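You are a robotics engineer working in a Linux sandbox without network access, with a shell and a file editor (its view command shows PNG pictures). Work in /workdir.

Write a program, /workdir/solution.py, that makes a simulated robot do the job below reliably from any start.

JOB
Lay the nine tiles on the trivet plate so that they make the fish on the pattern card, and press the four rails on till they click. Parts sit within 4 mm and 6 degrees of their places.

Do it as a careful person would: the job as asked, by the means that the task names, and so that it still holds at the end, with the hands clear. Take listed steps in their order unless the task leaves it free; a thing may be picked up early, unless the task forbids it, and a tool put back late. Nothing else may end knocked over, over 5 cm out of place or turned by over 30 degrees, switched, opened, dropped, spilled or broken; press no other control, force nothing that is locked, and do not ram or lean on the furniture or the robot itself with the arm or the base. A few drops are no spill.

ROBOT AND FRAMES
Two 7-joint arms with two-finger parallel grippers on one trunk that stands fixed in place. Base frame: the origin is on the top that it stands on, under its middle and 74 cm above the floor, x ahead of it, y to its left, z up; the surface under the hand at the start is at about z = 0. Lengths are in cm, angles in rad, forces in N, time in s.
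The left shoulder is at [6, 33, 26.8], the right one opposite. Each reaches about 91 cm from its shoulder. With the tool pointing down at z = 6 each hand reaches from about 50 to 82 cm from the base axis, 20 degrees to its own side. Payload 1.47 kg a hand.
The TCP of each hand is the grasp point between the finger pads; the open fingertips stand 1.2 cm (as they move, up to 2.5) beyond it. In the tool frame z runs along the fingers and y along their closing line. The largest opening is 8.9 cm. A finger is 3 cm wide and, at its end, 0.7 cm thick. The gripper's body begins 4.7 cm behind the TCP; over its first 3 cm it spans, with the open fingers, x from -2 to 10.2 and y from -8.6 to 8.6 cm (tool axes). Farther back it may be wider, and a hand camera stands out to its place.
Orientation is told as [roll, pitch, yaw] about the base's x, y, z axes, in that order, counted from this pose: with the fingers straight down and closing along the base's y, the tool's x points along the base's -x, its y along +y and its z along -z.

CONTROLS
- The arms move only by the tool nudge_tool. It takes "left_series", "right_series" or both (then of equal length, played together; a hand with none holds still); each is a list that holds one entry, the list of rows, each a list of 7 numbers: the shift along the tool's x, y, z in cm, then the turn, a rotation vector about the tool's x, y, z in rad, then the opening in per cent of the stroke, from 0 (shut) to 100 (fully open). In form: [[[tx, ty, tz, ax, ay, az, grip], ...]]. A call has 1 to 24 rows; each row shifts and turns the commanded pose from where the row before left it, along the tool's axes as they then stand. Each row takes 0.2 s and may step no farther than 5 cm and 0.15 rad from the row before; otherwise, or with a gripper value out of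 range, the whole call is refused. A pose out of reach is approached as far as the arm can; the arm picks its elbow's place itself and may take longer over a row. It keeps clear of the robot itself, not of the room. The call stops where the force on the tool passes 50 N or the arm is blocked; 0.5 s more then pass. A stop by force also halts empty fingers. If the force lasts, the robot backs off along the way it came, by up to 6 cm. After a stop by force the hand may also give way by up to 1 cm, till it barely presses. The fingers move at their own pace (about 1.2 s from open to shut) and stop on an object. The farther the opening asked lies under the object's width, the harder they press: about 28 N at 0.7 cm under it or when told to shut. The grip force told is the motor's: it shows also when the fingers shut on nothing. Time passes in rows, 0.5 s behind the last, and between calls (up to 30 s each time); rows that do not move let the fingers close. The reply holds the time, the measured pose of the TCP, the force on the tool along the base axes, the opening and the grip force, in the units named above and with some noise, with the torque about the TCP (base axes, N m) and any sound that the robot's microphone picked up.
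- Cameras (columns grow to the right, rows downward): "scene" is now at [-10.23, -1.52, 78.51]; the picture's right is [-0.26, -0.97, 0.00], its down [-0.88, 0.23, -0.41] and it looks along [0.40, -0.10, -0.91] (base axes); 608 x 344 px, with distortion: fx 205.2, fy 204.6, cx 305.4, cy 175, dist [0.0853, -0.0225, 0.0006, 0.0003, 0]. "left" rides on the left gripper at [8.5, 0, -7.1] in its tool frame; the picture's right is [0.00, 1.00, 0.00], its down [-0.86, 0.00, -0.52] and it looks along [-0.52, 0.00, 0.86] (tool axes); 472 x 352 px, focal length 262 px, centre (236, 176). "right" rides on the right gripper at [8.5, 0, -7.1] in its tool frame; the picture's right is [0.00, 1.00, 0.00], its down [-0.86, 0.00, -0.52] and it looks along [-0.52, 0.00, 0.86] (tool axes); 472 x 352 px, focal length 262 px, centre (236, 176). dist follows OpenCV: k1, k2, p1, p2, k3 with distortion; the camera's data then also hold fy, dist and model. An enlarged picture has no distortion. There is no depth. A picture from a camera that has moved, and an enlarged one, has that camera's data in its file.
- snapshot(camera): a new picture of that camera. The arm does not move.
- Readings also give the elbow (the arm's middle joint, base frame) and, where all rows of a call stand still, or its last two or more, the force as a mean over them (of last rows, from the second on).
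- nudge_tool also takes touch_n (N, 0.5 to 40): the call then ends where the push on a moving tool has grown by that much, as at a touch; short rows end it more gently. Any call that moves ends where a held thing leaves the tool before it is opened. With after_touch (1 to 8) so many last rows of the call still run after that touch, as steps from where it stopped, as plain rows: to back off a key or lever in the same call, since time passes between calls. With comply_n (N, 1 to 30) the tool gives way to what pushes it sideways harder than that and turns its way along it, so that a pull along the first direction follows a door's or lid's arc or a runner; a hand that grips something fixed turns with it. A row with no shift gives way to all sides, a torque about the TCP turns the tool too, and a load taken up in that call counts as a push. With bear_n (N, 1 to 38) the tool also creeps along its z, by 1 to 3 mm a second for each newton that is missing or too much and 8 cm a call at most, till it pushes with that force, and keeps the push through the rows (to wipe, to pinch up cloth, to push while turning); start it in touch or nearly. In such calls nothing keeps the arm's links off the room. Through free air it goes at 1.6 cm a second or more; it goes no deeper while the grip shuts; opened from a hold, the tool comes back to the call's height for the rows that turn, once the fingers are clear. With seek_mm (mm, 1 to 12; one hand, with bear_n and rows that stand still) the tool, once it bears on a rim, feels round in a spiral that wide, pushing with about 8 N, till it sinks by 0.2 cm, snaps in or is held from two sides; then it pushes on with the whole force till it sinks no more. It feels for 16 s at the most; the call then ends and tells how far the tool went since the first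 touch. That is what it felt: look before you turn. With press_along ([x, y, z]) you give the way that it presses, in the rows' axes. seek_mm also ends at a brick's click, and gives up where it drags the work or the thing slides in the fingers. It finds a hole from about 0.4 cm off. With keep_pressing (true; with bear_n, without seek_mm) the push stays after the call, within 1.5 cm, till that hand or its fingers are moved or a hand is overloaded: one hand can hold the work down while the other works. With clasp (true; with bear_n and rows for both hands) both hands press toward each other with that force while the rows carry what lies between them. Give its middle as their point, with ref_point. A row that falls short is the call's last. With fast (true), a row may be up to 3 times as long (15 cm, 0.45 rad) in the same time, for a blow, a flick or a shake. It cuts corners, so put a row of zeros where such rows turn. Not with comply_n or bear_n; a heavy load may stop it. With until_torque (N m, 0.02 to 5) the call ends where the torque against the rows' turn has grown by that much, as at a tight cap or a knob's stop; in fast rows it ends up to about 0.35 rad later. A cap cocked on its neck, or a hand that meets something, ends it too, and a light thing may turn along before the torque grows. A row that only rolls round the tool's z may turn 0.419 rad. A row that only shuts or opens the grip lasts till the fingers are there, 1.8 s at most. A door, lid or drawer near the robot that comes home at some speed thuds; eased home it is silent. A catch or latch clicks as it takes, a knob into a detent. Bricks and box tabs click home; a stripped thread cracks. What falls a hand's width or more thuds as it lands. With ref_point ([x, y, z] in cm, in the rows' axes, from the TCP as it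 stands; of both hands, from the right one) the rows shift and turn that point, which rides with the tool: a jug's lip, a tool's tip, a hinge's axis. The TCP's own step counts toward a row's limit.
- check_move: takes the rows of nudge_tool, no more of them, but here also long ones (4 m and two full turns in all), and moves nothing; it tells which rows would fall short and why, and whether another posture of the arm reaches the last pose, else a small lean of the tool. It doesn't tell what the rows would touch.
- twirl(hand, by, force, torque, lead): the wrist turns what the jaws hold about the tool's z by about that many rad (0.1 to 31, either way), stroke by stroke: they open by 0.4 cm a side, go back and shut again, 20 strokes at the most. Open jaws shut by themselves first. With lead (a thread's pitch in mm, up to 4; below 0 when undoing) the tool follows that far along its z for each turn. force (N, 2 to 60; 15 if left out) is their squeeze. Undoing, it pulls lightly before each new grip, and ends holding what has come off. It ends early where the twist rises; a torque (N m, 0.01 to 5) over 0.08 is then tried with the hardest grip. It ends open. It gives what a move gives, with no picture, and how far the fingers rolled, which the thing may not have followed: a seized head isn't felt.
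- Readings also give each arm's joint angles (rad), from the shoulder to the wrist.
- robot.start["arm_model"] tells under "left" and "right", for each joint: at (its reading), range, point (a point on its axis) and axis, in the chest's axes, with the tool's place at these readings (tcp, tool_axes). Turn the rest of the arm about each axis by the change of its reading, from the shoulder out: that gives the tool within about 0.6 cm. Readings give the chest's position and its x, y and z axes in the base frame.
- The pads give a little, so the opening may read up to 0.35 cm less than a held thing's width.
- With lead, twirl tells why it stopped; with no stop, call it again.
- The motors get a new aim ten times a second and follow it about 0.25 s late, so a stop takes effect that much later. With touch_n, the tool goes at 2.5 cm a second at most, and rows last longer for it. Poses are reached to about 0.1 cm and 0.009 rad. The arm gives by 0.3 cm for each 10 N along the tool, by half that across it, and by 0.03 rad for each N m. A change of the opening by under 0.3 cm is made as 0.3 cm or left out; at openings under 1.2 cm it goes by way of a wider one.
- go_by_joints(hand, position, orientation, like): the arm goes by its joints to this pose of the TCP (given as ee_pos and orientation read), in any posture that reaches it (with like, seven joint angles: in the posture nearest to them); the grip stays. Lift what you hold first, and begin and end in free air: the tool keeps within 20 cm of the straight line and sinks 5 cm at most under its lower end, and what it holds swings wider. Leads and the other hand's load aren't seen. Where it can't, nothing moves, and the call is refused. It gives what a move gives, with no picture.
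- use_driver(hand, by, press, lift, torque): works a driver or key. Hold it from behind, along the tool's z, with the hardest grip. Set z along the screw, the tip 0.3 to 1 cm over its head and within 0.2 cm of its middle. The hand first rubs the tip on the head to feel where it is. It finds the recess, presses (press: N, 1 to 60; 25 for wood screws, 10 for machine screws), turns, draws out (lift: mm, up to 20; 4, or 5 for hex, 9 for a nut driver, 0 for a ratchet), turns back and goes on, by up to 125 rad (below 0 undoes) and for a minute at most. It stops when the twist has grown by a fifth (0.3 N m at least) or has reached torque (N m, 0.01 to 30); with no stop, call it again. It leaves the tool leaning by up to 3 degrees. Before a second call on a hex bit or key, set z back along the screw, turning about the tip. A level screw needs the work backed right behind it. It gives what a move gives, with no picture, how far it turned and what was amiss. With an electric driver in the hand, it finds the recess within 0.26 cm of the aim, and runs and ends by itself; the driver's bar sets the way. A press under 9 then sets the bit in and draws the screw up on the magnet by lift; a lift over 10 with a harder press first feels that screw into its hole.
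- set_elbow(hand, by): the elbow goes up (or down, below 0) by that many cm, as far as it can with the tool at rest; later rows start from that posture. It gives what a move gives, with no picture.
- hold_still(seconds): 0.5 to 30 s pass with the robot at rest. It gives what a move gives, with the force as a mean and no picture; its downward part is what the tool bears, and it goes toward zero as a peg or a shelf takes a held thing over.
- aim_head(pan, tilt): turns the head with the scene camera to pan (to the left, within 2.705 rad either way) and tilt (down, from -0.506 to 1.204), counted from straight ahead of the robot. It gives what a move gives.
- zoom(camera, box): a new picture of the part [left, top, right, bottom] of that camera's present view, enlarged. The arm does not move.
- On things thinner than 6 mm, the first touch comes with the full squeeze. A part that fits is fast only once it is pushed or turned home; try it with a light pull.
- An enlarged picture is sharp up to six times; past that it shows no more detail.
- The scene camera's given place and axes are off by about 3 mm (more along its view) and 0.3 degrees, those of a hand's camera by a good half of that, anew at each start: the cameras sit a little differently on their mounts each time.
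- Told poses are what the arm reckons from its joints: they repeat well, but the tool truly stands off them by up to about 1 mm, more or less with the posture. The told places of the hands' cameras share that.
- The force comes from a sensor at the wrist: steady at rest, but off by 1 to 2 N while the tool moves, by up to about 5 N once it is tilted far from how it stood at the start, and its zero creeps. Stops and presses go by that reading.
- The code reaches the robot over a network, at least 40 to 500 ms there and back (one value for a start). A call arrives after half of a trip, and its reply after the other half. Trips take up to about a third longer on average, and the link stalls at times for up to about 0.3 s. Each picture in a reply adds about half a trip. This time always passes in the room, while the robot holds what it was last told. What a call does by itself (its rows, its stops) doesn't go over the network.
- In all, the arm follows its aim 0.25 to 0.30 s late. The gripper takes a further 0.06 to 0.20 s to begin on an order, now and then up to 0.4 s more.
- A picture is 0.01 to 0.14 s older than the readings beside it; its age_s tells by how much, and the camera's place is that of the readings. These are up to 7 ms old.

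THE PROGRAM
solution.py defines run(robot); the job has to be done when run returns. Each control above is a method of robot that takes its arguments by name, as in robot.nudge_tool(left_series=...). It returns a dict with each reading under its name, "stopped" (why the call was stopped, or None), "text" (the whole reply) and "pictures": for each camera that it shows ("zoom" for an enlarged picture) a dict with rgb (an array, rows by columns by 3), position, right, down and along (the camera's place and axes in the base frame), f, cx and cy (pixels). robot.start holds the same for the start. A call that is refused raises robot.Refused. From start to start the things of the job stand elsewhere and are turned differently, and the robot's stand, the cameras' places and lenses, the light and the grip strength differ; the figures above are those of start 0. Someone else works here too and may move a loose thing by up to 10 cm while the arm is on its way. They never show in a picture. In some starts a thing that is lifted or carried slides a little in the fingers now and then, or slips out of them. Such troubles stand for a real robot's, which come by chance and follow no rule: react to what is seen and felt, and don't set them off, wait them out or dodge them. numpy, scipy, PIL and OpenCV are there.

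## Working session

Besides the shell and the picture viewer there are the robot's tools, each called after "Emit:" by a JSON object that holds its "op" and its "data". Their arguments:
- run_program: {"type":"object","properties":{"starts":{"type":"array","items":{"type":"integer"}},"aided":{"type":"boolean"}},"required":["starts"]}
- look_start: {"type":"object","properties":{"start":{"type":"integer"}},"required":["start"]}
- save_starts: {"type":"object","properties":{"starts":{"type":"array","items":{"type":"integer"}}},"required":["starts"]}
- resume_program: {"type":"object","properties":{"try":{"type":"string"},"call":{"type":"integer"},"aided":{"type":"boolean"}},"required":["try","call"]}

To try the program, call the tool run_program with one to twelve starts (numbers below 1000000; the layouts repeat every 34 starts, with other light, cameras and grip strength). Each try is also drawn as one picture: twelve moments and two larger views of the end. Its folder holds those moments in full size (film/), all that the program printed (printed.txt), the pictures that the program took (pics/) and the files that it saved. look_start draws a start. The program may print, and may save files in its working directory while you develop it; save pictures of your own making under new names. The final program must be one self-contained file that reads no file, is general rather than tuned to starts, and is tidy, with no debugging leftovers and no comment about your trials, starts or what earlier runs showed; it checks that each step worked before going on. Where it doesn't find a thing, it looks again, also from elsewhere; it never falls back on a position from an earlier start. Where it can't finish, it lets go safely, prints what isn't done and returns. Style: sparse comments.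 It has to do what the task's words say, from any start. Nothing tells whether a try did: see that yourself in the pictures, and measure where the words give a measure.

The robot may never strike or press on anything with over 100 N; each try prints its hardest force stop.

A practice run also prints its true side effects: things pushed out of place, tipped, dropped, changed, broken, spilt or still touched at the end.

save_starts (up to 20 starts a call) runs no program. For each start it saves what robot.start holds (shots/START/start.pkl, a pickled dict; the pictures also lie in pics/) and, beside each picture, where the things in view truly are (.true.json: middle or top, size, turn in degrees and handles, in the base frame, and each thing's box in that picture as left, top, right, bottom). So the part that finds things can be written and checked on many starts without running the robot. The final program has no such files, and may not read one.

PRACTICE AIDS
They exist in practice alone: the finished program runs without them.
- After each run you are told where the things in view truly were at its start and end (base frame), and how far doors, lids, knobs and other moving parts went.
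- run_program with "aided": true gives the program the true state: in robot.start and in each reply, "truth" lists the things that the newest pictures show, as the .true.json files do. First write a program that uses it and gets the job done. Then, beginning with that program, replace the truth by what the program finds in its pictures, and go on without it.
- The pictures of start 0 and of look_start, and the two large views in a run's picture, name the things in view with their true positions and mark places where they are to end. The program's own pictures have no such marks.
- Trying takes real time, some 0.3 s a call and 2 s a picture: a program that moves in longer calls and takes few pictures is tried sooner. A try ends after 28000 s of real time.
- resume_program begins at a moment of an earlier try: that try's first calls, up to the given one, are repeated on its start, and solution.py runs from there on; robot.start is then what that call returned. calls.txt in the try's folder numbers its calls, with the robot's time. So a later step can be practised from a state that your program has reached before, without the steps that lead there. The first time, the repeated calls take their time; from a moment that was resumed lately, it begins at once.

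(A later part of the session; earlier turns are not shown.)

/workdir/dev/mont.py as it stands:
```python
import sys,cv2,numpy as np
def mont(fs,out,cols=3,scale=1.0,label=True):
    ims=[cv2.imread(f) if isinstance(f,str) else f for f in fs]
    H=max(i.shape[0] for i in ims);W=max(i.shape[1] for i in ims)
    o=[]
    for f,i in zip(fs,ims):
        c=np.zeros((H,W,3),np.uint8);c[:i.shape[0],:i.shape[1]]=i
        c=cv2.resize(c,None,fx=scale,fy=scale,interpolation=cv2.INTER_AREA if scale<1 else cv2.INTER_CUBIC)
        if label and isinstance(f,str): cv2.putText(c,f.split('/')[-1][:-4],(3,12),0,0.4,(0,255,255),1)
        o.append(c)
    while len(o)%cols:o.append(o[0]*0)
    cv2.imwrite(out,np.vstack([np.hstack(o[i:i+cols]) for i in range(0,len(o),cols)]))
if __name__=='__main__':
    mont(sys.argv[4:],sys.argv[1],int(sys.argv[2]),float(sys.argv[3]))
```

```bash
cd /workdir && cat src/50_bench.py
```

```text
LAY_PITCH, STRAY_LIMIT = 5.04, 0.25
ON_PINS, DROPPED = 0.88, 0.4
TILE_ORDER = (4, 1, 3, 5, 7, 0, 2, 6, 8)
SEATS = [(0, np.array([-PIN_LINE, 0, np.pi / 2])), (0, np.array([PIN_LINE, 0, np.pi / 2])),
         (1, np.array([0, -PIN_LINE, 0])), (1, np.array([0, PIN_LINE, 0]))]
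LOOKOUTS = [(8, 12), (8, -12), (20, -52), (0, -60), (45, -30), (35, 0), (45, 30), (20, 52), (0, 60), (55, 55), (70, 30),
            (70, -30), (55, -55)]
RAIL_TOPS = (THICKNESS, 1.9, 2.6, 3.3, 4.0)


def box_corners(centre, axes, low, high):
    return centre + np.array(list(itertools.product(*zip(low, high)))) @ axes.T


def cell_of(part):
    return np.r_[LAY_PITCH * CELLS[part.tile], 0]


class Bench:
    """Knows where the things lie, and looks for them."""

    def __init__(self, rig):
        self.rig, self.room = rig, rig.room
        self.parts, self.plate, self.plate_known = [], None, False
        self.finder, self.planner = None, Planner(rig.room)
        self.working = set(HANDS)
        self.calibrated = set()
        self.table = [np.zeros(2)] + [arm.base for arm in self.room.arms.values()]
        self.leads = []
        self.charted = True
        self.match = 0  # DEV

    def lift_hands(self):
        rows = {}
        for hand in HANDS:
            p, R = self.rig.pose(hand)
            rows[hand + "_series"] = [[[*map(float, R.T @ UP * max(46 - p[2], 0) / 10), 0, 0, 0, 100]] * 10]
        self.rig.call("nudge_tool", **rows)

    def read_card(self):
        rig = self.rig
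        if self.room.card is None:
            self.lift_hands()
        for pan in (0, 0.5, -0.5):
            rig.aim(pan, 0.85)
            sighting = find_card(rig.zoom(box_corners(np.zeros(3), turn3(pan), (40, -40, 0), (80, 40, 25))))
            if sighting is None:
                continue
            self.room.place_card(sighting[0])
            self.use(None)
            middle = card_point(sighting[0], 0, 0) - rig.head["position"]
            rig.aim(np.arctan2(middle[1], middle[0]), np.arctan2(-middle[2], np.linalg.norm(middle[:2])))
            view = rig.zoom(card_point(sighting[0], *(12 * SQUARE).T))
            sighting = find_card(view)
            pattern = sighting and read_pattern(view, sighting[1])
            if pattern is not None:
                self.room.place_card(sighting[0])
                self.finder = TileFinder(pattern)
                self.table += list(placed(sighting[0], np.array([(s * CARD_HALF, CARD_FOOT, 0) for s in (-1, 1)]))[:, :2])
                return
        raise Setback("the pattern card was not made out")

    def rise(self, hand):
        p, R = self.rig.pose(hand)
        if p[2] < 8:
            self.rig.glide(hand, [(np.r_[p[:2], 9], R)])

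    def use(self, hand):
        """Sends every arm but this one to rest."""
        for other in sorted(self.working - {hand}, key=lambda h: -self.rig.pose(h)[0][2]):
            self.rise(other)
            self.rig.travel(other, self.room.rest[other])
            self.working.discard(other)
            print("DEV REST", other, self.room.joints[other].round(2)) if np.abs(self.room.joints[other] - self.room.rest[other]).max() > 0.3 else 0  # DEV
        if hand:
            self.working.add(hand)
            self.rise(hand)

    def reach(self, poses, margin, opening, hands=HANDS, drop=0.0):
        """Brings a hand to one of the poses, the one at work if that is about as easy. Gives that hand, or None."""
        options = []
        for hand in hands:
            cost, q = self.rig.best_posture(hand, poses, margin, opening, drop)
            options.append((cost + 2.5 * (hand not in self.working) + (hand not in self.calibrated), hand, q))
        cost, hand, q = min(options, default=(np.inf, None, None))
        if cost < np.inf:
            self.use(hand)
            self.rig.set_opening(hand, opening)
            self.rig.travel(hand, q)
            return hand

    def tile(self, index):
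        return next((part for part in self.parts if part.tile == index), None)

    def rail_on(self, seat):
        return next((part for part in self.laid() if np.allclose(part.seat[:2], seat[:2])), None)

    def laid(self):
        return [part for part in self.parts if part.seat is not None]

    def loose(self):
        return [part for part in self.parts if part.seat is None]

    def missing(self):
        return len(self.parts) < 13 or not self.plate_known

    def over_plate(self, part):
        return self.plate_distance(placed(part.pose, part.rim())).min() < 0

    def alone(self, part):
        return self.distance(placed(part.pose, part.rim()) + 0.5 * UP, part).min() > 0.3

    def seats(self, part):
        """Where a loose part is to go, in the plate's frame."""
        if part.rail is None:
            return [cell_of(part)]
        seat = next(seat for kind, seat in SEATS if kind == part.rail and self.rail_on(seat) is None)
        return [seat, seat + [0, 0, np.pi]]

    def forget(self, part, lead):
        self.parts.remove(part)
        self.leads.append(np.array(lead[:2]))

    def plate_distance(self, points):
        local = (points - at_height(self.plate[:2], 0)) @ turn3(self.plate[2])
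        plate = box_distance(np.abs(local) - [PLATE_HALF, PLATE_HALF, PLATE_TOP])
        tab = box_distance(np.abs(local - [0, PLATE_HALF, 0]) - [2.1, 3.6, PLATE_TOP])
        pins = box_distance(np.abs(local[:, None] - at_height(PINS, 0)) - [0.3, 0.3, LAID_TOP]).min(1)
        return np.minimum.reduce([plate, tab, pins])

    def distance(self, points, but=None):
        """Distance to the plate, its pins and the parts."""
        return np.minimum.reduce([self.plate_distance(points)] + [part.distance(points) for part in self.parts if part is not but])

    def off_table(self, places):
        """How far places lie outside the stretch of table that things were seen standing on."""
        hull = ConvexHull(np.vstack([self.table, placed(self.plate, at_height(PLATE_HALF * SQUARE, 0))[:, :2]])).equations
        return (places[..., :2] @ hull[:, :2].T + hull[:, 2]).max(-1)

    def move_plate(self, pose):
        for part in self.laid():
            part.lay(compose(pose, relative(self.plate, part.pose)), part.centre[2])
        self.plate = pose

    def lose_plate(self):
        self.plate_known = False
        self.leads.append(self.plate[:2])
        raise Setback("the plate is not where it was seen")

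    def enter(self, part):
        if self.room.card_distance(part.centre) > 0:
            print("DEV found", part.name, part.centre.round(1), np.degrees(part.axes[2, :2]).round(0), "ON EDGE" * part.on_edge) if self.calibrated else 0  # DEV
            self.parts.append(part)
            self.table.append(part.centre[:2])
            if self.plate_known and self.adopt(part):
                self.charted = False

    def adopt(self, part):
        """Counts a part as laid if it lies at its place or near enough to be slid there."""
        pose = relative(self.plate, part.pose)
        if part.rail is None:
            off = pose - cell_of(part)
            if np.abs(off[:2]).max() < 1.2 and abs(off[2]) < 0.3 and part.lies_on(PLATE_TOP):
                part.seat = cell_of(part)
        elif not part.on_edge and part.centre[2] < LAID_TOP + DROPPED and part.axes[2, 2] > np.cos(0.075):
            for kind, seat in SEATS:
                if (kind == part.rail and np.linalg.norm(pose[:2] - seat[:2]) < 0.6 and abs(np.sin(pose[2] - seat[2])) < 0.05
                        and self.rail_on(seat) is None):
                    part.seat = seat
        if part.seat is not None:
            part.lay(part.pose, LAID_TOP)
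        return part.seat is not None

    def strange_rails(self, view, kind, tops, but=None):
        """Rails of a kind in a view that are not among the known ones."""
        known = [part for part in self.parts if part.rail is not None and part is not but]

        def strange(centre, axes):
            pixel = view.project(centre)
            return not any(abs(axes[:, 0] @ part.axes[:, 0]) > 0.98 and (np.abs(
                (view.on_level(pixel, part.centre[2]) - part.centre) @ part.axes[:, :2]) < (2.5, 1.3)).all() for part in known)

        for top in tops:
            found = [Part(centre, axes, rail=seen) for seen, centre, axes in find_rails(view, top) if strange(centre, axes)]
            known += found
            if any(part.rail == kind for part in found):
                return [part for part in found if part.rail == kind]
        standing = find_rails_on_edge(view, kind) if view.tool and view.position[2] < 35 else []
        return [Part(centre, axes, rail=kind, on_edge=True) for centre, axes in standing if strange(centre, axes)]

    def find_tile(self, view, index, place, reach):
        """A tile near a place, as (centre, axes), or None; lying flat on the table or the plate wins a near tie."""
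        known = self.tile(index)
        hints = [(known.centre + rise * UP, known.axes) for rise in (0, 0.8)] if known else []
        found = self.finder.search(view, index, place, reach, hints)
        if found is None:
            return None
        centre, axes, match = found
        fits = [(centre, axes, match - 0.015 if centre[2] > THICKNESS else 0)]
        for top in (THICKNESS, LAID_TOP):
            flat = Part(view.on_level(view.project(centre), top), turn3(flat_pose(centre, axes)[2]), tile=index)
            if top == THICKNESS:
                possible = not self.plate_known or self.plate_distance(placed(flat.pose, flat.rim())).min() > -0.45
            else:
                possible = self.plate_known and self.plate_distance(flat.centre[None] * [1, 1, 0])[0] < 1
            if possible:
                fits.append(self.finder.fit(view, index, flat.centre, flat.axes, LEVEL))
        return max(fits, key=lambda fit: fit[2])[:2]

    def locate_plate(self, view):
        """Finds the plate by a tile that lies on it, or else by its outline."""
        sighting = None
        for part in [part for part in self.laid() if part.rail is None][:3]:
            found = None if sighting else self.finder.search(view, part.tile, part.centre[:2], 12)
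            if found:
                spot, axes = view.on_level(view.project(found[0]), LAID_TOP), turn3(flat_pose(*found[:2])[2])
                fit = self.fit(view, part, spot, axes, LEVEL)
                sighting = fit and (compose(flat_pose(*fit), relative(part.pose, self.plate)), True)
        sighting = sighting or find_plate(view)
        if sighting and self.room.card_distance(np.r_[sighting[0][:2], 0]) > 0:
            self.move_plate(sighting[0])
            self.plate_known, self.charted = sighting[1], not self.laid()

    def note(self, view, lead=None):
        """Enters the missing things that a view shows; near a lead it looks harder."""
        if not self.plate_known:
            self.locate_plate(view)
        if any(self.tile(index) is None for index in range(9)):
            for index, centre, axes, _ in self.finder.all(view):
                if self.tile(index) is None:
                    part = Part(centre, axes, tile=index)
                    if self.plate_known and not self.alone(part):
                        part.centre, part.axes = self.find_tile(view, index, centre[:2], 3) or (centre, axes)
                    self.enter(part)
        for index in range(9) if lead is not None else ():
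            found = self.tile(index) is None and self.find_tile(view, index, lead, 12)
            if found:
                self.enter(Part(*found, tile=index))
        for kind in (0, 1):
            wanted = 2 - sum(part.rail == kind for part in self.parts)
            for part in self.strange_rails(view, kind, RAIL_TOPS if view.tool else RAIL_TOPS[:1])[:wanted] if wanted else []:
                self.enter(part)

    def peer(self, place, height):
        """A hand camera's view down on a place, or None."""
        options = []
        for hand, lean in itertools.product(HANDS, (0, 10)):
            base = self.room.arms[hand].base
            azimuth = np.arctan2(*(place - base)[::-1])
            eye = base + unit(azimuth) * np.clip(np.linalg.norm(place - base) + lean, 26, 66)
            turned = tool_axes(azimuth + np.arange(4) * np.pi / 2, CAMERA_TILT)
            cost = np.linalg.norm(eye - place) + 0.05 * np.linalg.norm(place - base) - 4 * (hand in self.working)
            options.append((cost, hand, [(np.r_[eye, height] - R @ CAMERA_AT, R) for R in turned]))
        for _, hand, poses in sorted(options, key=lambda option: option[0]):
            with contextlib.suppress(Setback):
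                if self.reach(poses, 3.0, STROKE, [hand]):
                    return self.rig.look(hand)

    def peer_round(self, places, height, close=False):
        for place in places:
            place = np.array(place[:2], float)
            view = self.missing() and self.peer(place, height)
            if view:
                self.note(view, place if close else None)

    def survey(self):
        """Looks where things went missing, then from the head, then all round, till everything is known."""
        self.peer_round(self.leads[-3:], 30, True)
        if self.missing():
            self.use(None)
            self.rig.aim(0, 1.15)
        for x, y in itertools.product((42, 8, 70), (0, -40, 40)):
            if self.missing():
                self.note(self.rig.zoom(box_corners(np.array([x, y, 0]), np.eye(3), (-27, -27, 0), (27, 27, 0))))
        print("DEV head survey", len(self.parts), self.plate_known, "lacks", [i + 1 for i in range(9) if not self.tile(i)], [p.rail for p in self.parts if p.rail is not None])  # DEV
        if self.plate is not None and not self.plate_known:
            self.peer_round([self.plate], 36)
        self.peer_round([lead + 7 * unit(a) for lead in self.leads[-2:] for a in (0, 2.1, 4.2)], 25, True)
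        self.peer_round(LOOKOUTS, 42)
        if not self.missing():
            self.leads = []

    def view_plate(self, quarters, hands):
        """A hand with its view of the whole plate, turned by any of so many quarter turns; or None."""
        yaws = self.plate[2] + np.array(quarters) * np.pi / 2
        for height in (17, 23):
            hand = self.reach([(np.r_[self.plate[:2] - 3 * unit(a), height], tool_axes(a)) for a in yaws], 2.5, STROKE, hands)
            if hand:
                return self.rig.look(hand)

    def calibrate(self, hand):
        """Finds how the hand's camera sits, from views of the plate with the hand turned all ways."""
        views, poses = [], []
        for quarter in range(4):
            view = self.view_plate([quarter], [hand])
            pose = view and fit_plate(view, self.plate, 1.3)[0]
            if view and shows_plate(view, pose):
                views.append(view)
                poses.append(pose)
                self.move_plate(pose)
        if views:
            self.rig.mount[hand], pose = fit_mount(views, poses)
            self.move_plate(pose)
        elif not self.laid():
            self.lose_plate()
        self.calibrated.add(hand)
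        print("DEV mount", hand, len(views), self.rig.mount[hand].round(4), self.plate.round(3))  # DEV

    def fit(self, view, part, centre, axes, free, least=0.82):
        """Fits a part; gives its centre and axes, or None."""
        if part.rail is None:
            fits = [self.finder.fit(view, part.tile, centre, axes, free, (blur, 0.0)) for blur in (0.2, 0.1)]
            centre, axes, match = max(fits, key=lambda fit: fit[2])
        else:
            fitter = fit_rail_on_edge if part.on_edge else fit_rail
            centre, axes, match = fitter(view, part.rail, centre, axes, [k for k in free if k != 3])
        self.match = round(match, 2)  # DEV
        return (centre, axes) if match > (least if part.rail is None else 0.45) else None

    def ground(self, view, part):
        """A rail on edge shows its height poorly: takes the lowest place along the line of sight where it can stand."""
        pixel = view.project(part.centre)
        foot = np.linspace(-1, 1, 41)[:, None] * part.half[0] * part.axes[:, 0] - RAIL_WIDTH * part.axes[:, 2]
        for top in np.arange(RAIL_WIDTH, 5, 0.1):
            part.centre = view.on_level(pixel, top)
            if min(self.distance(part.centre + foot, part).min(), (part.centre + foot)[:, 2].min()) > -0.15:
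                return

    def measure_rail(self, view, part, centre, axes):
        """Fits a rail from a guess, level where it lies flat on the table or the plate. Tells whether it is there."""
        fit = self.fit(view, part, centre, axes, ANYHOW)
        if not fit:
            return False
        part.centre, part.axes = fit
        if part.on_edge:
            self.ground(view, part)
        for level in (0, PLATE_TOP):
            if part.lies_on(level) or self.alone(part) and part.centre[2] < part.thickness + 1:
                top = level + part.thickness
                part.lay(flat_pose(view.on_level(view.project(part.centre), top), part.axes), top)
                part.centre, part.axes = self.fit(view, part, part.centre, part.axes, LEVEL) or (part.centre, part.axes)
                break
        return True

    def refind(self, view, part):
        """Measures a part anew; forgets it if it isn't there."""
        if part.rail is None:
            found = (self.find_tile(view, part.tile, part.centre[:2], 1.5) or self.find_tile(view, part.tile, part.centre[:2], 11)
                     or self.fit(view, part, part.centre, part.axes, LEVEL, 0.75))
            if found:
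                part.centre, part.axes = found
                return True
        else:
            others = self.strange_rails(view, part.rail, RAIL_TOPS, part)
            unmoved = Part(part.centre, part.axes, rail=part.rail, on_edge=part.on_edge)
            for other in sorted(others, key=lambda o: np.linalg.norm(o.centre - part.centre)) + [unmoved]:
                part.on_edge = other.on_edge
                end_for_end = turn3(np.pi * (other.axes[:, 0] @ part.axes[:, 0] < 0))
                if self.measure_rail(view, part, other.centre, other.axes @ end_for_end):
                    return True
        self.forget(part, part.centre)
        return False

    def sight_plate(self, view, whole):
        """Measures the plate by its edges and by the parts that lie on it; the edges lead if the view holds it whole."""
        fits = [(part, self.fit(view, part, part.centre, part.axes, LEVEL)) for part in self.laid()]
        fits = [(part, *fit) for part, fit in fits if fit]
        marks, pixels = np.zeros((0, 3)), np.zeros((0, 2))
        for part, centre, axes in fits:
            spots = at_height(1.8 * SQUARE if part.rail is None else [(s * RAIL_HOLES[part.rail], 0) for s in (-1, 1)], 0)
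            spots = spots[view.sees(centre + spots @ axes.T)]
            marks = np.vstack([marks, placed(relative(self.plate, part.pose), spots) + LAID_TOP * UP])
            pixels = np.vstack([pixels, view.project(centre + spots @ axes.T)])
        pose, support = fit_plate(view, self.plate)
        if support.min() < (25 if whole else 10) or not whole and len(fits) > 1:
            if not fits and count_pins(view, self.plate) < 2:
                self.lose_plate()
            shifts = [centre[:2] - part.centre[:2] for part, centre, _ in fits] or [np.zeros(2)]
            pose = self.plate + np.r_[np.median(shifts, axis=0), 0]
        z = view.position[2]  # DEV
        pose = register(view, pose, marks, pixels, *((1.0, 0.5) if whole else (0.25, 0.1)))
        print("DEV plate", (relative(self.plate, pose) * [10, 10, 57.3]).round(1), support, len(marks), round(view.position[2] - z, 2))  # DEV
        self.move_plate(pose)

    def chart(self):
        """Measures where the laid parts lie on the plate; those that are off their places count as loose again."""
        view = self.view_plate(range(4), self.calibrated) or self.view_plate(range(4), HANDS)
        if view is None:
            raise Setback("there is no room to look at the plate")
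        self.sight_plate(view, True)
        for part in self.laid():
            if part.rail is None:
                measure = all(other.distance(part.centre - UP) > 3.5 for other in self.loose() if self.over_plate(other))
            else:
                part.centre, part.axes = self.fit(view, part, part.centre, part.axes, LEVEL) or (part.centre, part.axes)
                measure = shows_bare(view, self.plate, part.seat)
                print("DEV BARE", part.name, part.seat) if measure else 0  # DEV
            if measure:
                part.seat, part.clicked = None, False
                if self.refind(view, part):
                    self.adopt(part)
        self.charted = True
        print("DEV strays", *[f"{p.tile}:{(10 * self.stray(p) @ turn2(self.plate[2])).round(1)}" for p in self.laid() if p.rail is None]) if len(self.laid()) == 13 else 0  # DEV
        print("DEV chart", *[f"{p.tile}:{(wrap((relative(self.plate, p.pose) - p.seat) * [1, 1, 2]) * [10, 10, 28.6]).round(1)}" for p in self.laid()])  # DEV

    def stray(self, tile):
        """How far a laid tile lies from the middle of its ninth of the frame, along the base's axes."""
        rails = [part.centre[:2] for part in self.laid() if part.rail is not None]
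        middle = np.mean(rails, axis=0) if len(rails) == 4 else self.plate[:2]
        return tile.centre[:2] - middle - turn2(self.plate[2]) @ (PITCH * CELLS[tile.tile])

    def excess(self, tile, outward):
        """How far a laid tile stands out of its cell on one side."""
        corners = placed(relative(self.plate, tile.pose), at_height(TILE_SIDE / 2 * SQUARE, 0))[:, :2]
        return ((corners - tile.seat[:2]) @ outward).max() - TILE_SIDE / 2

    def beside(self, seat):
        """The laid tiles that border on the seat of a tile or rail, as (excess, tile, direction), the worst first."""
        found = []
        for tile in (part for part in self.laid() if part.rail is None):
            if np.abs(seat[:2]).max() == PIN_LINE:
                outward = seat[:2] / PIN_LINE
                borders = tile.seat[:2] @ outward > 0
            else:
                outward = np.round((seat[:2] - tile.seat[:2]) / LAY_PITCH)
                borders = np.abs(outward).sum() == 1
            if borders:
                found.append((self.excess(tile, outward), tile, outward))
        return sorted(found, key=lambda entry: -entry[0])
```

```bash
cd /workdir && cat src/30_rig.py src/40_plan.py; ls src; head -60 src/00*.py 2>/dev/null
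```

```text
class Setback(Exception):
    """A step did not work out; the caller may try it another way."""


class Rig:
    """The robot's controls, with poses as arrays and moves checked against the room."""

    def __init__(self, robot):
        self.robot = robot
        self.room = Room(robot.start)
        self.state = dict(robot.start)
        self.reply = robot.start
        self.grip = {h: 100.0 for h in HANDS}
        self.mount = {h: np.zeros(6) for h in HANDS}
        self.head = None
        self.heard_click = False
        self.random = np.random.default_rng(0)

    def call(self, name, **arguments):
        try:
            self.reply = getattr(self.robot, name)(**arguments)
        except self.robot.Refused as refusal:
            raise Setback(f"{name} refused: {refusal}") from None
        self.state.update(self.reply)
        self.heard_click |= any(sound in str(self.reply.get("heard")) for sound in ("snap", "click"))
        print("DEV heard", self.reply["heard"], name, self.state["t"]) if self.reply.get("heard") else 0  # DEV
        print("DEV STOPPED", name, self.state["t"], self.reply["stopped"][:120], [f.name for f in __import__("traceback").extract_stack()[-7:-1]]) if self.reply.get("stopped") and "as was asked" not in self.reply["stopped"] and "left the tool" not in self.reply["stopped"] else 0  # DEV
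        for h in HANDS:
            self.room.joints[h] = np.array(self.state[h + "_joint angles"])
        return self.reply

    def pose(self, hand):
        R = Rotation.from_euler("xyz", self.state[hand + "_orientation"]).as_matrix() @ DOWN
        return np.array(self.state[hand + "_ee_pos"]), R

    def opening(self, hand):
        return self.state[hand + "_opening"]

    def rows(self, hand, poses, step, turn=0.14):
        p, R = self.pose(hand)
        rows = []
        for goal, axes in poses:
            twist = Rotation.from_matrix(R.T @ axes).as_rotvec()
            n = int(np.ceil(max(np.linalg.norm(goal - p) / step, np.linalg.norm(twist) / turn, 1e-6)))
            for _ in range(n):
                rows.append([*map(float, R.T @ (goal - p) / n), *map(float, twist / n), self.grip[hand]])
                R = R @ Rotation.from_rotvec(twist / n).as_matrix()
            p = goal
        return rows

    def nudge(self, hand, rows, **options):
        """Plays the rows; returns why they were stopped, if they were."""
        for i in range(0, len(rows), 24):
            if self.call("nudge_tool", **{hand + "_series": [rows[i:i + 24]]}, **options)["stopped"]:
                return self.reply["stopped"]
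        return None

    def glide(self, hand, poses, step=4.0, **options):
        return self.nudge(hand, self.rows(hand, poses, step), **options)

    def shift(self, hand, by, step=4.0, **options):
        p, R = self.pose(hand)
        return self.glide(hand, [(p + by, R)], step, **options)

    def set_opening(self, hand, opening):
        grip = float(np.clip(100 * opening / STROKE, 0, 100))
        if grip != self.grip[hand] or abs(self.opening(hand) - opening) > 0.3:
            self.grip[hand] = grip
            self.nudge(hand, [[0, 0, 0, 0, 0, 0, grip]])

    def travel(self, hand, goal):
        """Goes by the joints to a posture, on a way that is clear."""
        arm = self.room.arms[hand]
        for _ in range(3):
            start, rest = self.room.joints[hand], self.room.rest[hand]
            way = self.find_way(hand, start, goal)
            if way is None:
                out, back = self.find_way(hand, start, rest), self.find_way(hand, rest, goal)
                if out is None or back is None:
                    raise Setback(f"no clear way for the {hand} arm")
                way = out + back[1:]
            for q in [q for a, b in zip(way, way[1:]) for q in self.split_leg(arm, a, b)]:
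                self.go(hand, q)
                joints = arm.forward([q, self.room.joints[hand]])[2]
                print("DEV ASTRAY", hand, q.round(2), self.room.joints[hand].round(2)) if np.abs(joints[0] - joints[1]).max() > 3 else 0  # DEV
                if np.abs(joints[0] - joints[1]).max() > 4 and q is not goal:
                    break
            else:
                return
        raise Setback(f"the {hand} arm does not keep to its way")

    def go(self, hand, q, halvings=2):
        """One leg by the joints; where that is refused, by halves, and at last in a straight line."""
        arm, start = self.room.arms[hand], self.room.joints[hand]
        p, R = (v[0] for v in arm.forward(q)[:2])
        angles = Rotation.from_matrix(R @ DOWN).as_euler("xyz")
        try:
            self.call("go_by_joints", hand=hand, position=p.tolist(), orientation=angles.tolist(), like=q.tolist())
        except Setback:
            print("DEV REFUSED", hand, self.room.joints[hand].round(2), q.round(2), p.round(0), halvings)  # DEV
            end, reached = arm.inverse(start[None], p, R, 15)
            if halvings:
                for part_way in ((start + q) / 2, q):
                    self.go(hand, part_way, halvings - 1)
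            elif reached[0] and np.min(self.room.clearance(hand, np.linspace(start, end[0], 8), self.opening(hand), self.room.joints)) > 1:
                self.glide(hand, [(p, R)], 2.0)
            else:
                raise
        if self.reply["stopped"] or np.linalg.norm(self.pose(hand)[0] - p) > 1.5:
            raise Setback(f"the {hand} arm was held up: {self.reply['stopped']}")

    def split_leg(self, arm, a, b):
        t = np.linspace(0, 1, 9)[:, None]
        p = arm.forward(a + t * (b - a))[0]
        if segment_distance(p, p[0], p[-1]).max() < 12 and p[:, 2].min() > min(p[0, 2], p[-1, 2]) - 3:
            return [b]
        return self.split_leg(arm, a, (a + b) / 2) + self.split_leg(arm, (a + b) / 2, b)

    def waypoints(self, arm, ends, count, scatter):
        """Postures to go by: the ends raised, and scattered ones with the tool hanging down."""
        p, R = arm.forward(ends)[:2]
        raised, lifted = arm.inverse(np.tile(ends, (2, 1)), np.r_[p + 10 * UP, p + 24 * UP], np.r_[R, R], 15)
        q = ends[0] + self.random.uniform(-0.1, 1.1, (count, 7)) * (ends[1] - ends[0]) + self.random.normal(0, scatter, (count, 7))
        q = np.clip(q - self.random.uniform(0, 0.6, (count, 1)) * np.eye(7)[1], arm.low + 0.1, arm.high - 0.1)
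        p, R = arm.forward(q)[:2]
        yaws = np.arctan2(-R[:, 1, 0] - R[:, 0, 1], R[:, 1, 1] - R[:, 0, 0])
        q, reached = arm.inverse(q, np.c_[p[:, :2], np.clip(p[:, 2], 18, 55)], tool_axes(yaws), 12)
        return np.r_[raised[lifted], q[reached]]

    def find_way(self, hand, start, goal):
        """Postures with clear straight legs between them, or None."""
        arm, opening = self.room.arms[hand], self.opening(hand)

        def leeway(q):
            """Room, room to the robot itself, height, the wrist's distance from the first axis, and the tool's hang."""
            at, axes, points, _ = arm.forward(q)
            wrist = np.linalg.norm(points[:, 5, :2] - arm.base, axis=1)
            return np.stack([*self.room.clearance(hand, q, opening, self.room.joints), at[:, 2], wrist, -axes[:, 2, 2]], 1)

        def clear(a, b):
            return (leeway(np.linspace(a, b, 4 + int(np.abs(b - a).max() / 0.05))) > needs).all()

        ends = np.array([start, goal])
        needs = np.minimum((3, 2, 9, 9, 0.5), leeway(ends).min(0) - (0.3, 0.3, 0.7, 0.5, 0.1))
        if clear(start, goal):
            return [start, goal]
        for count, scatter in ((30, 0.3), (150, 0.35), (600, 0.5), (1500, 0.8)):
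            nodes = self.waypoints(arm, ends, count, scatter)
            nodes = np.r_[ends, nodes[(leeway(nodes) > needs + (0.5, 0.5, 0, 2, 0)).all(1)]]
            apart = np.linalg.norm((nodes[:, None] - nodes) * (1, 1, 1, 1, 0.7, 0.7, 0.3), axis=-1)
            queue, done = [(0, 0, [0])], set()
            while queue:
                _, length, way = heapq.heappop(queue)
                i = way[-1]
                if i in done or len(way) > 1 and not clear(nodes[way[-2]], nodes[i]):
                    continue
                if i == 1:
                    return [*nodes[way[:-1]], goal]
                done.add(i)
                for j in {1, *np.argsort(apart[i])[:16].tolist()} - done:
                    heapq.heappush(queue, (length + apart[i, j] + 1.3 * apart[j, 1], length + apart[i, j] + 0.4, way + [j]))

    def best_posture(self, hand, poses, margin, opening, drop):
        """The easiest posture for any of the poses that is clear there and so much lower, as (cost, posture)."""
        arm = self.room.arms[hand]
        q = np.vstack([arm.postures(p, R) for p, R in poses])
        if not len(q):
            return np.inf, None
        at, axes = arm.forward(q)[:2]
        low, reached = arm.inverse(q, at - drop * UP, axes, 8)
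        room = np.min([self.room.clearance(hand, state, opening, self.room.rest) for state in (q, low)], axis=(0, 1))
        cost = np.maximum(arm.strain(q), arm.strain(low)) + 0.1 * np.abs(q - self.room.joints[hand]).sum(1)
        cost[(room < margin) | ~reached | (drop > 0) & (np.minimum(low - arm.low, arm.high - low).min(1) < 0.1)] = np.inf
        return cost.min(), q[cost.argmin()]

    def settle(self, hand, p, R):
        """Goes to a pose, anew where the joints came to rest too far off."""
        for _ in range(3):
            at, axes = self.pose(hand)
            if np.linalg.norm((at - p)[:2]) + 4 * abs(Rotation.from_matrix(axes @ R.T).as_rotvec()[2]) < 0.085:
                return
            self.glide(hand, [(p, R)], 2.0)

    def bear(self, hand, force, rows=()):
        """Pushes down with a force, at rest and then through the rows."""
        rest = [[0, 0, 0, 0, 0, 0, self.grip[hand]]] * 3
        return self.nudge(hand, rest + list(rows), bear_n=force, press_along=(-self.pose(hand)[1][2]).tolist())

    def feel(self, hand, by):
        """Moves slowly; tells whether it met something."""
        return self.shift(hand, by, 0.13, touch_n=4) is not None

    def look(self, hand):
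        picture = self.call("snapshot", camera=hand)["pictures"][hand]
        return View(picture, self.pose(hand), self.opening(hand), self.mount[hand])

    def aim(self, pan, tilt):
        self.call("aim_head", pan=float(np.clip(pan, -2.7, 2.7)), tilt=float(np.clip(tilt, 0, 1.2)))
        self.head = self.call("snapshot", camera="scene")["pictures"]["scene"]

    def zoom(self, points):
        """An enlarged picture from the head that holds the points."""
        head = self.head
        local = (points - head["position"]) @ np.array([head["right"], head["down"], head["along"]]).T
        lens = np.array([[head["f"], 0, head["cx"]], [0, head.get("fy", head["f"]), head["cy"]], [0, 0, 1]])
        rays = at_height(np.clip(local[:, :2] / np.maximum(local[:, 2:], 1), -1.6, 1.6), 1)
        pixels = cv2.projectPoints(rays, np.zeros(3), np.zeros(3), lens, np.array(head.get("dist", [0] * 5), float))[0][:, 0]
        size = np.array(np.shape(head["rgb"])[1::-1])
        low = np.clip(pixels.min(0), 0, size - 30)
        box = np.r_[low, np.clip(pixels.max(0), low + 30, size)]
        return View(self.call("zoom", camera="scene", box=box.astype(int).tolist())["pictures"]["zoom"])


CARRY_GAP, HOVER = 3.1, 6.0
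SHALLOW, DEEP = 0.7, 0.9

Grip = namedtuple("Grip", "offset axes")
Take = namedtuple("Take", "hand grip posture margin cost")
Plan = namedtuple("Plan", "cost margin hand grip hover goal spin bend")


class Part:
    """A tile (told by its cell) or a rail (0 short, 1 long), with the middle and the axes of its top face."""

    def __init__(self, centre, axes, tile=None, rail=None, on_edge=False):
        self.centre, self.axes, self.tile, self.rail, self.on_edge = centre, axes, tile, rail, on_edge
        self.turns = np.arange(4) * np.pi / 2 if rail is None else np.array([0, np.pi])
        self.seat, self.clicked = None, False

    @property
    def name(self):
        return f"tile {self.tile + 1}" if self.rail is None else ("a short rail", "a long rail")[self.rail]

    @property
    def pose(self):
        return flat_pose(self.centre, self.axes)

    @property
    def thickness(self):
        return RAIL_WIDTH if self.on_edge else THICKNESS

    @property
    def width(self):
        return TILE_SIDE if self.rail is None else THICKNESS if self.on_edge else RAIL_WIDTH

    @property
    def half(self):
        return np.array([TILE_SIDE / 2 if self.rail is None else RAIL_HALF[self.rail], self.width / 2])

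    def lay(self, pose, top):
        self.centre, self.axes = np.r_[pose[:2], top], turn3(pose[2])

    def lies_on(self, level):
        slack = 0.3 if self.rail is None else 0.45
        return abs(self.centre[2] - self.thickness - level) < slack and self.axes[2, 2] > np.cos(0.065)

    def distance(self, points):
        """Distance to the part and to all that is under it."""
        local = (points - self.centre) @ self.axes
        return box_distance(np.concatenate([np.abs(local[..., :2]) - self.half, local[..., 2:]], -1))

    def tool(self, grip):
        return self.centre + self.axes @ grip.offset, self.axes @ grip.axes

    def rim(self):
        """Points round the part, in its own frame."""
        t = np.linspace(0, 1, 12, endpoint=False)[:, None, None]
        return at_height(((SQUARE + t * (np.roll(SQUARE, 1, 0) - SQUARE)) * self.half).reshape(-1, 2), 0)

    def grip(self, depth, turn, pitch=0.0, shift=0.0):
        R = tool_axes(turn, pitch)
        return Grip([shift, 0, 1.5 * abs(np.sin(pitch)) - depth] - tip_length(self.width) * R[:, 2], R)

    def any_grips(self):
        """Tool poses in the part's frame, also leaning and off the middle."""
        shifts = (0,) if self.rail is None else (0, -3.5, 3.5, -5.5, 5.5)
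        return [self.grip(DEEP, *way) for way in itertools.product(self.turns, (0, -0.25, 0.25, -0.5, 0.5), shifts)]


def tool_for(grip, pose, top):
    """The tool's pose that holds a part level at a planar pose; takes one pose or many."""
    turn = Rotation.from_rotvec(pose[..., 2:] * UP).as_matrix()
    return at_height(pose[..., :2], top) + turn @ grip.offset, turn @ grip.axes


def fingertips(p, R, opening, tip):
    """Points on the ends of the two fingers."""
    across = np.linspace(-FINGER_HALF, FINGER_HALF, 7)
    return p + [(x, s * (opening / 2 + y), tip) for x in across for s in (-1, 1) for y in (0, 0.6)] @ R.T


def carry_way(start, goal, spin, bend):
    t = np.linspace(0, 1, 20)[:, None]
    line = goal[:2] - start[:2]
    across = turn2(np.pi / 2) @ line / (np.linalg.norm(line) + 1e-6)
    turn = spin + wrap(goal[2] - start[2] - spin)
    return np.c_[start[:2] + t * line + bend * np.sin(np.pi * t) * across, start[2] + turn * np.clip(1.5 * t - 0.3, 0, 1)]


class Planner:
    """Chooses hand, grip and way for carrying a part low over the table, by playing the arm's motion through."""

    def __init__(self, room):
        self.room = room
        self.missed = []

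    def margins(self, hand, q, opening):
        room, body = self.room.clearance(hand, q, opening, self.room.rest)
        return np.minimum(room, body - 0.5)

    def doubt(self, hand, p, R):
        """Cost of a grip that is like one that failed before."""
        return sum(3 * (abs(R[:, 1] @ axes[:, 1]) > 0.9) + 3 * (hand == used and R[:, 0] @ axes[:, 0] > 0.9)
                   for used, at, axes in self.missed if np.linalg.norm(p - at) < 1.5)

    def takes(self, part, grips, distance):
        """Ways to take the part where it lies; `distance` tells what is near it."""
        found = []
        for hand, grip in itertools.product(HANDS, grips):
            p, R = part.tool(grip)
            tips = fingertips(p, R, part.width + 1.1, tip_length(part.width))
            arm = self.room.arms[hand]
            q = arm.postures(p, R) if tips[:, 2].min() > 0.1 and R[2, 2] < -0.7 else []
            if not len(q):
                continue
            room = distance(tips).min()
            margin = np.minimum(self.margins(hand, q, part.width + 1.1), 1.4 + 7 * room)
            extra = (6 * max(0.5 - room, 0) + 3 * np.arccos(-grip.axes[2, 2]) + 0.3 * np.abs(grip.offset[0])
                     + 4 * (tips - part.centre).dot(part.axes[:, 2]).min() + 4 * DEEP + self.doubt(hand, p, R))
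            cost = arm.strain(q) + 2 * np.maximum(3 - margin, 0)
            found += [Take(hand, grip, q[i], margin[i], extra) for i in np.argsort(cost)[:4] if margin[i] > -0.3]
        return found

    def plans(self, part, takes, goals, top, bends=(0,)):
        """Plans for bringing the part to any of the goals, best first."""
        found = []
        for hand, arm in self.room.arms.items():
            options = [(take, goal, spin, bend) for take in takes if take.hand == hand for goal in goals for bend in bends
                       for spin in wrap(goal[2] - part.pose[2]) + np.array([0, -2, 2]) * np.pi if abs(spin) < 4.8]
            if not options:
                continue
            ways = np.array([carry_way(part.pose, *option[1:]) for option in options])
            ways = np.concatenate([ways, ways[:, -1:]], 1)
            tops = np.r_[np.full(ways.shape[1] - 1, CARRY_GAP + part.thickness), top]
            p, R = map(np.array, zip(*(tool_for(option[0].grip, way, tops) for option, way in zip(options, ways))))
            q = np.array([option[0].posture for option in options])
            at, axes = arm.forward(q)[:2]
            hover, good = arm.inverse(q, at + HOVER * UP, axes, 8)
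            track = [hover]
            for k in range(ways.shape[1]):
                q, reached = arm.inverse(q, p[:, k], R[:, k], 4)
                good &= reached & (np.minimum(q - arm.low, arm.high - q).min(1) > 0.1)
                track.append(q)
            track = np.stack(track, 1)
            for i in np.flatnonzero(good):
                (_, grip, _, margin, extra), goal, spin, bend = options[i]
                load = np.array([placed(pose, part.rim()) for pose in ways[i, 1:]]) + (CARRY_GAP + 0.6) * UP
                margin = min(margin, self.margins(hand, track[i], part.width + 1.1).min(),
                             self.room.fixed_distance(load).min() + 1.0)
                cost = (extra + arm.strain(track[i]).max() + 2 * max(3.5 - margin, 0)
                        + 0.1 * np.abs(np.diff(track[i], axis=0)).sum() + 0.03 * abs(bend))
                found.append(Plan(cost, margin, hand, grip, hover[i], goal, spin, bend))
        return sorted(found, key=lambda plan: plan.cost)

    def routes(self, part, takes, goals, top):
        """As plans, on curved ways too where the straight ones are tight."""
        found = self.plans(part, takes, goals, top)
        if not found or found[0].margin < min(2.5, max(take.margin for take in takes) - 0.3):
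            found += self.plans(part, takes, goals, top, (-16, -8, 8, 16))
        return sorted((plan for plan in found if plan.margin > -0.3), key=lambda plan: plan.cost)

    def drag(self, part, way):
        """A plan for drawing a part along with the shut fingers set on its top, or None."""
        found = []
        for hand, yaw, pitch in itertools.product(HANDS, np.arange(8) * np.pi / 4, (0, -0.3, 0.3, -0.55, 0.55)):
            arm, R = self.room.arms[hand], tool_axes(yaw, pitch)
            offset = -R @ (-1.5 * np.sign(R[2, 0]) * (pitch != 0), 0, tip_length(0))
            q = arm.postures(part.centre + offset, R)
            if not len(q):
                continue
            hover, above = arm.inverse(q, part.centre + offset + HOVER * UP, R, 8)
            end, along = arm.inverse(q, part.centre + offset + np.r_[way, 0], R, 8)
            margin = np.min([self.margins(hand, posture, 0) for posture in (hover, q, end)], axis=0)
            cost = arm.strain(q) + 2 * np.maximum(3 - margin, 0) + 3 * abs(pitch) + self.doubt(hand, part.centre + offset, R)
            found += [Plan(cost[i], margin[i], hand, Grip(part.axes.T @ offset, part.axes.T @ R), hover[i], way, 0, 0)
                      for i in np.flatnonzero(above & along & (margin > 0))]
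        return min(found, key=lambda plan: plan.cost, default=None)
10_motion.py
20_vision.py
30_rig.py
40_plan.py
50_bench.py
60_job.py
```

```bash
cd /workdir && ls runs/047_start77 runs/047_start77/pics && cat runs/047_start77/printed.txt; ls runs | tail -30
```

```text
runs/047_start77:
calls.txt
film
film.png
pics
printed.txt
solution.py

runs/047_start77/pics:
401_right.json
401_right.png
403_right.json
403_right.png
405_right.json
405_right.png
407_right.json
407_right.png
423_right.json
423_right.png
425_right.json
425_right.png
427_right.json
427_right.png
429_right.json
429_right.png
445_right.json
445_right.png
447_right.json
447_right.png
449_right.json
449_right.png
451_right.json
451_right.png
462_right.json
462_right.png
down [-0.04  0.09] [-0.5  0. ] None
bear [-0.5   0.01] [ 4.5 -0.3] None
up [-0.55  0.36] [ 6.3 -2.9] None
up [-0.57  0.87] [ 4.7 -2.2] None
up [-0.62  1.32] [ 3.  -1.8] None
up [-0.87  1.81] [-0.6 -0.4] None
5 height -0.020000000000000462
down [ 0.01 -0.07] [-0.7  0. ] None
bear [-0.58 -0.07] [ 7.1 -0.5] None
up [-0.6   0.25] [ 7.8 -1.7] None
up [-0.68  0.79] [ 5.5 -0.2] None
up [-0.76  1.19] [ 4.9 -2. ] None
up [-0.85  1.61] [ 6.  -2.5] None
7 height -0.020000000000000462
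down [-0.   -0.07] [-0.4  0.2] None
bear [-0.84 -0.04] [10.7 -0.3] None
up [-1.01  0.24] [ 7.9 -3. ] None
up [-1.21  0.74] [ 7.7 -2.1] None
up [-1.32  1.15] [ 7.7 -2.4] None
up [-1.53  1.63] [ 7.7 -1.2] None
10 height -0.009999999999999787
034_start122
036_start111
036_start112
037_start111
037_start112
037_start118
037_start46
037_start77
037_start84
038_start112
039_start84
040_start111
040_start113
040_start116
040_start119
040_start121
040_start99
041_start113
041_start116
041_start118
041_start119
041_start121
041_start46
041_start77
041_start84
042_start84
043_start84
045_start77
046_start77
047_start77
```

```bash
cd /workdir && python dev/mont.py tmp/m47.png 4 0.9 runs/047_start77/pics/4[0-5]*_right.png
```

```text
(no output)
```

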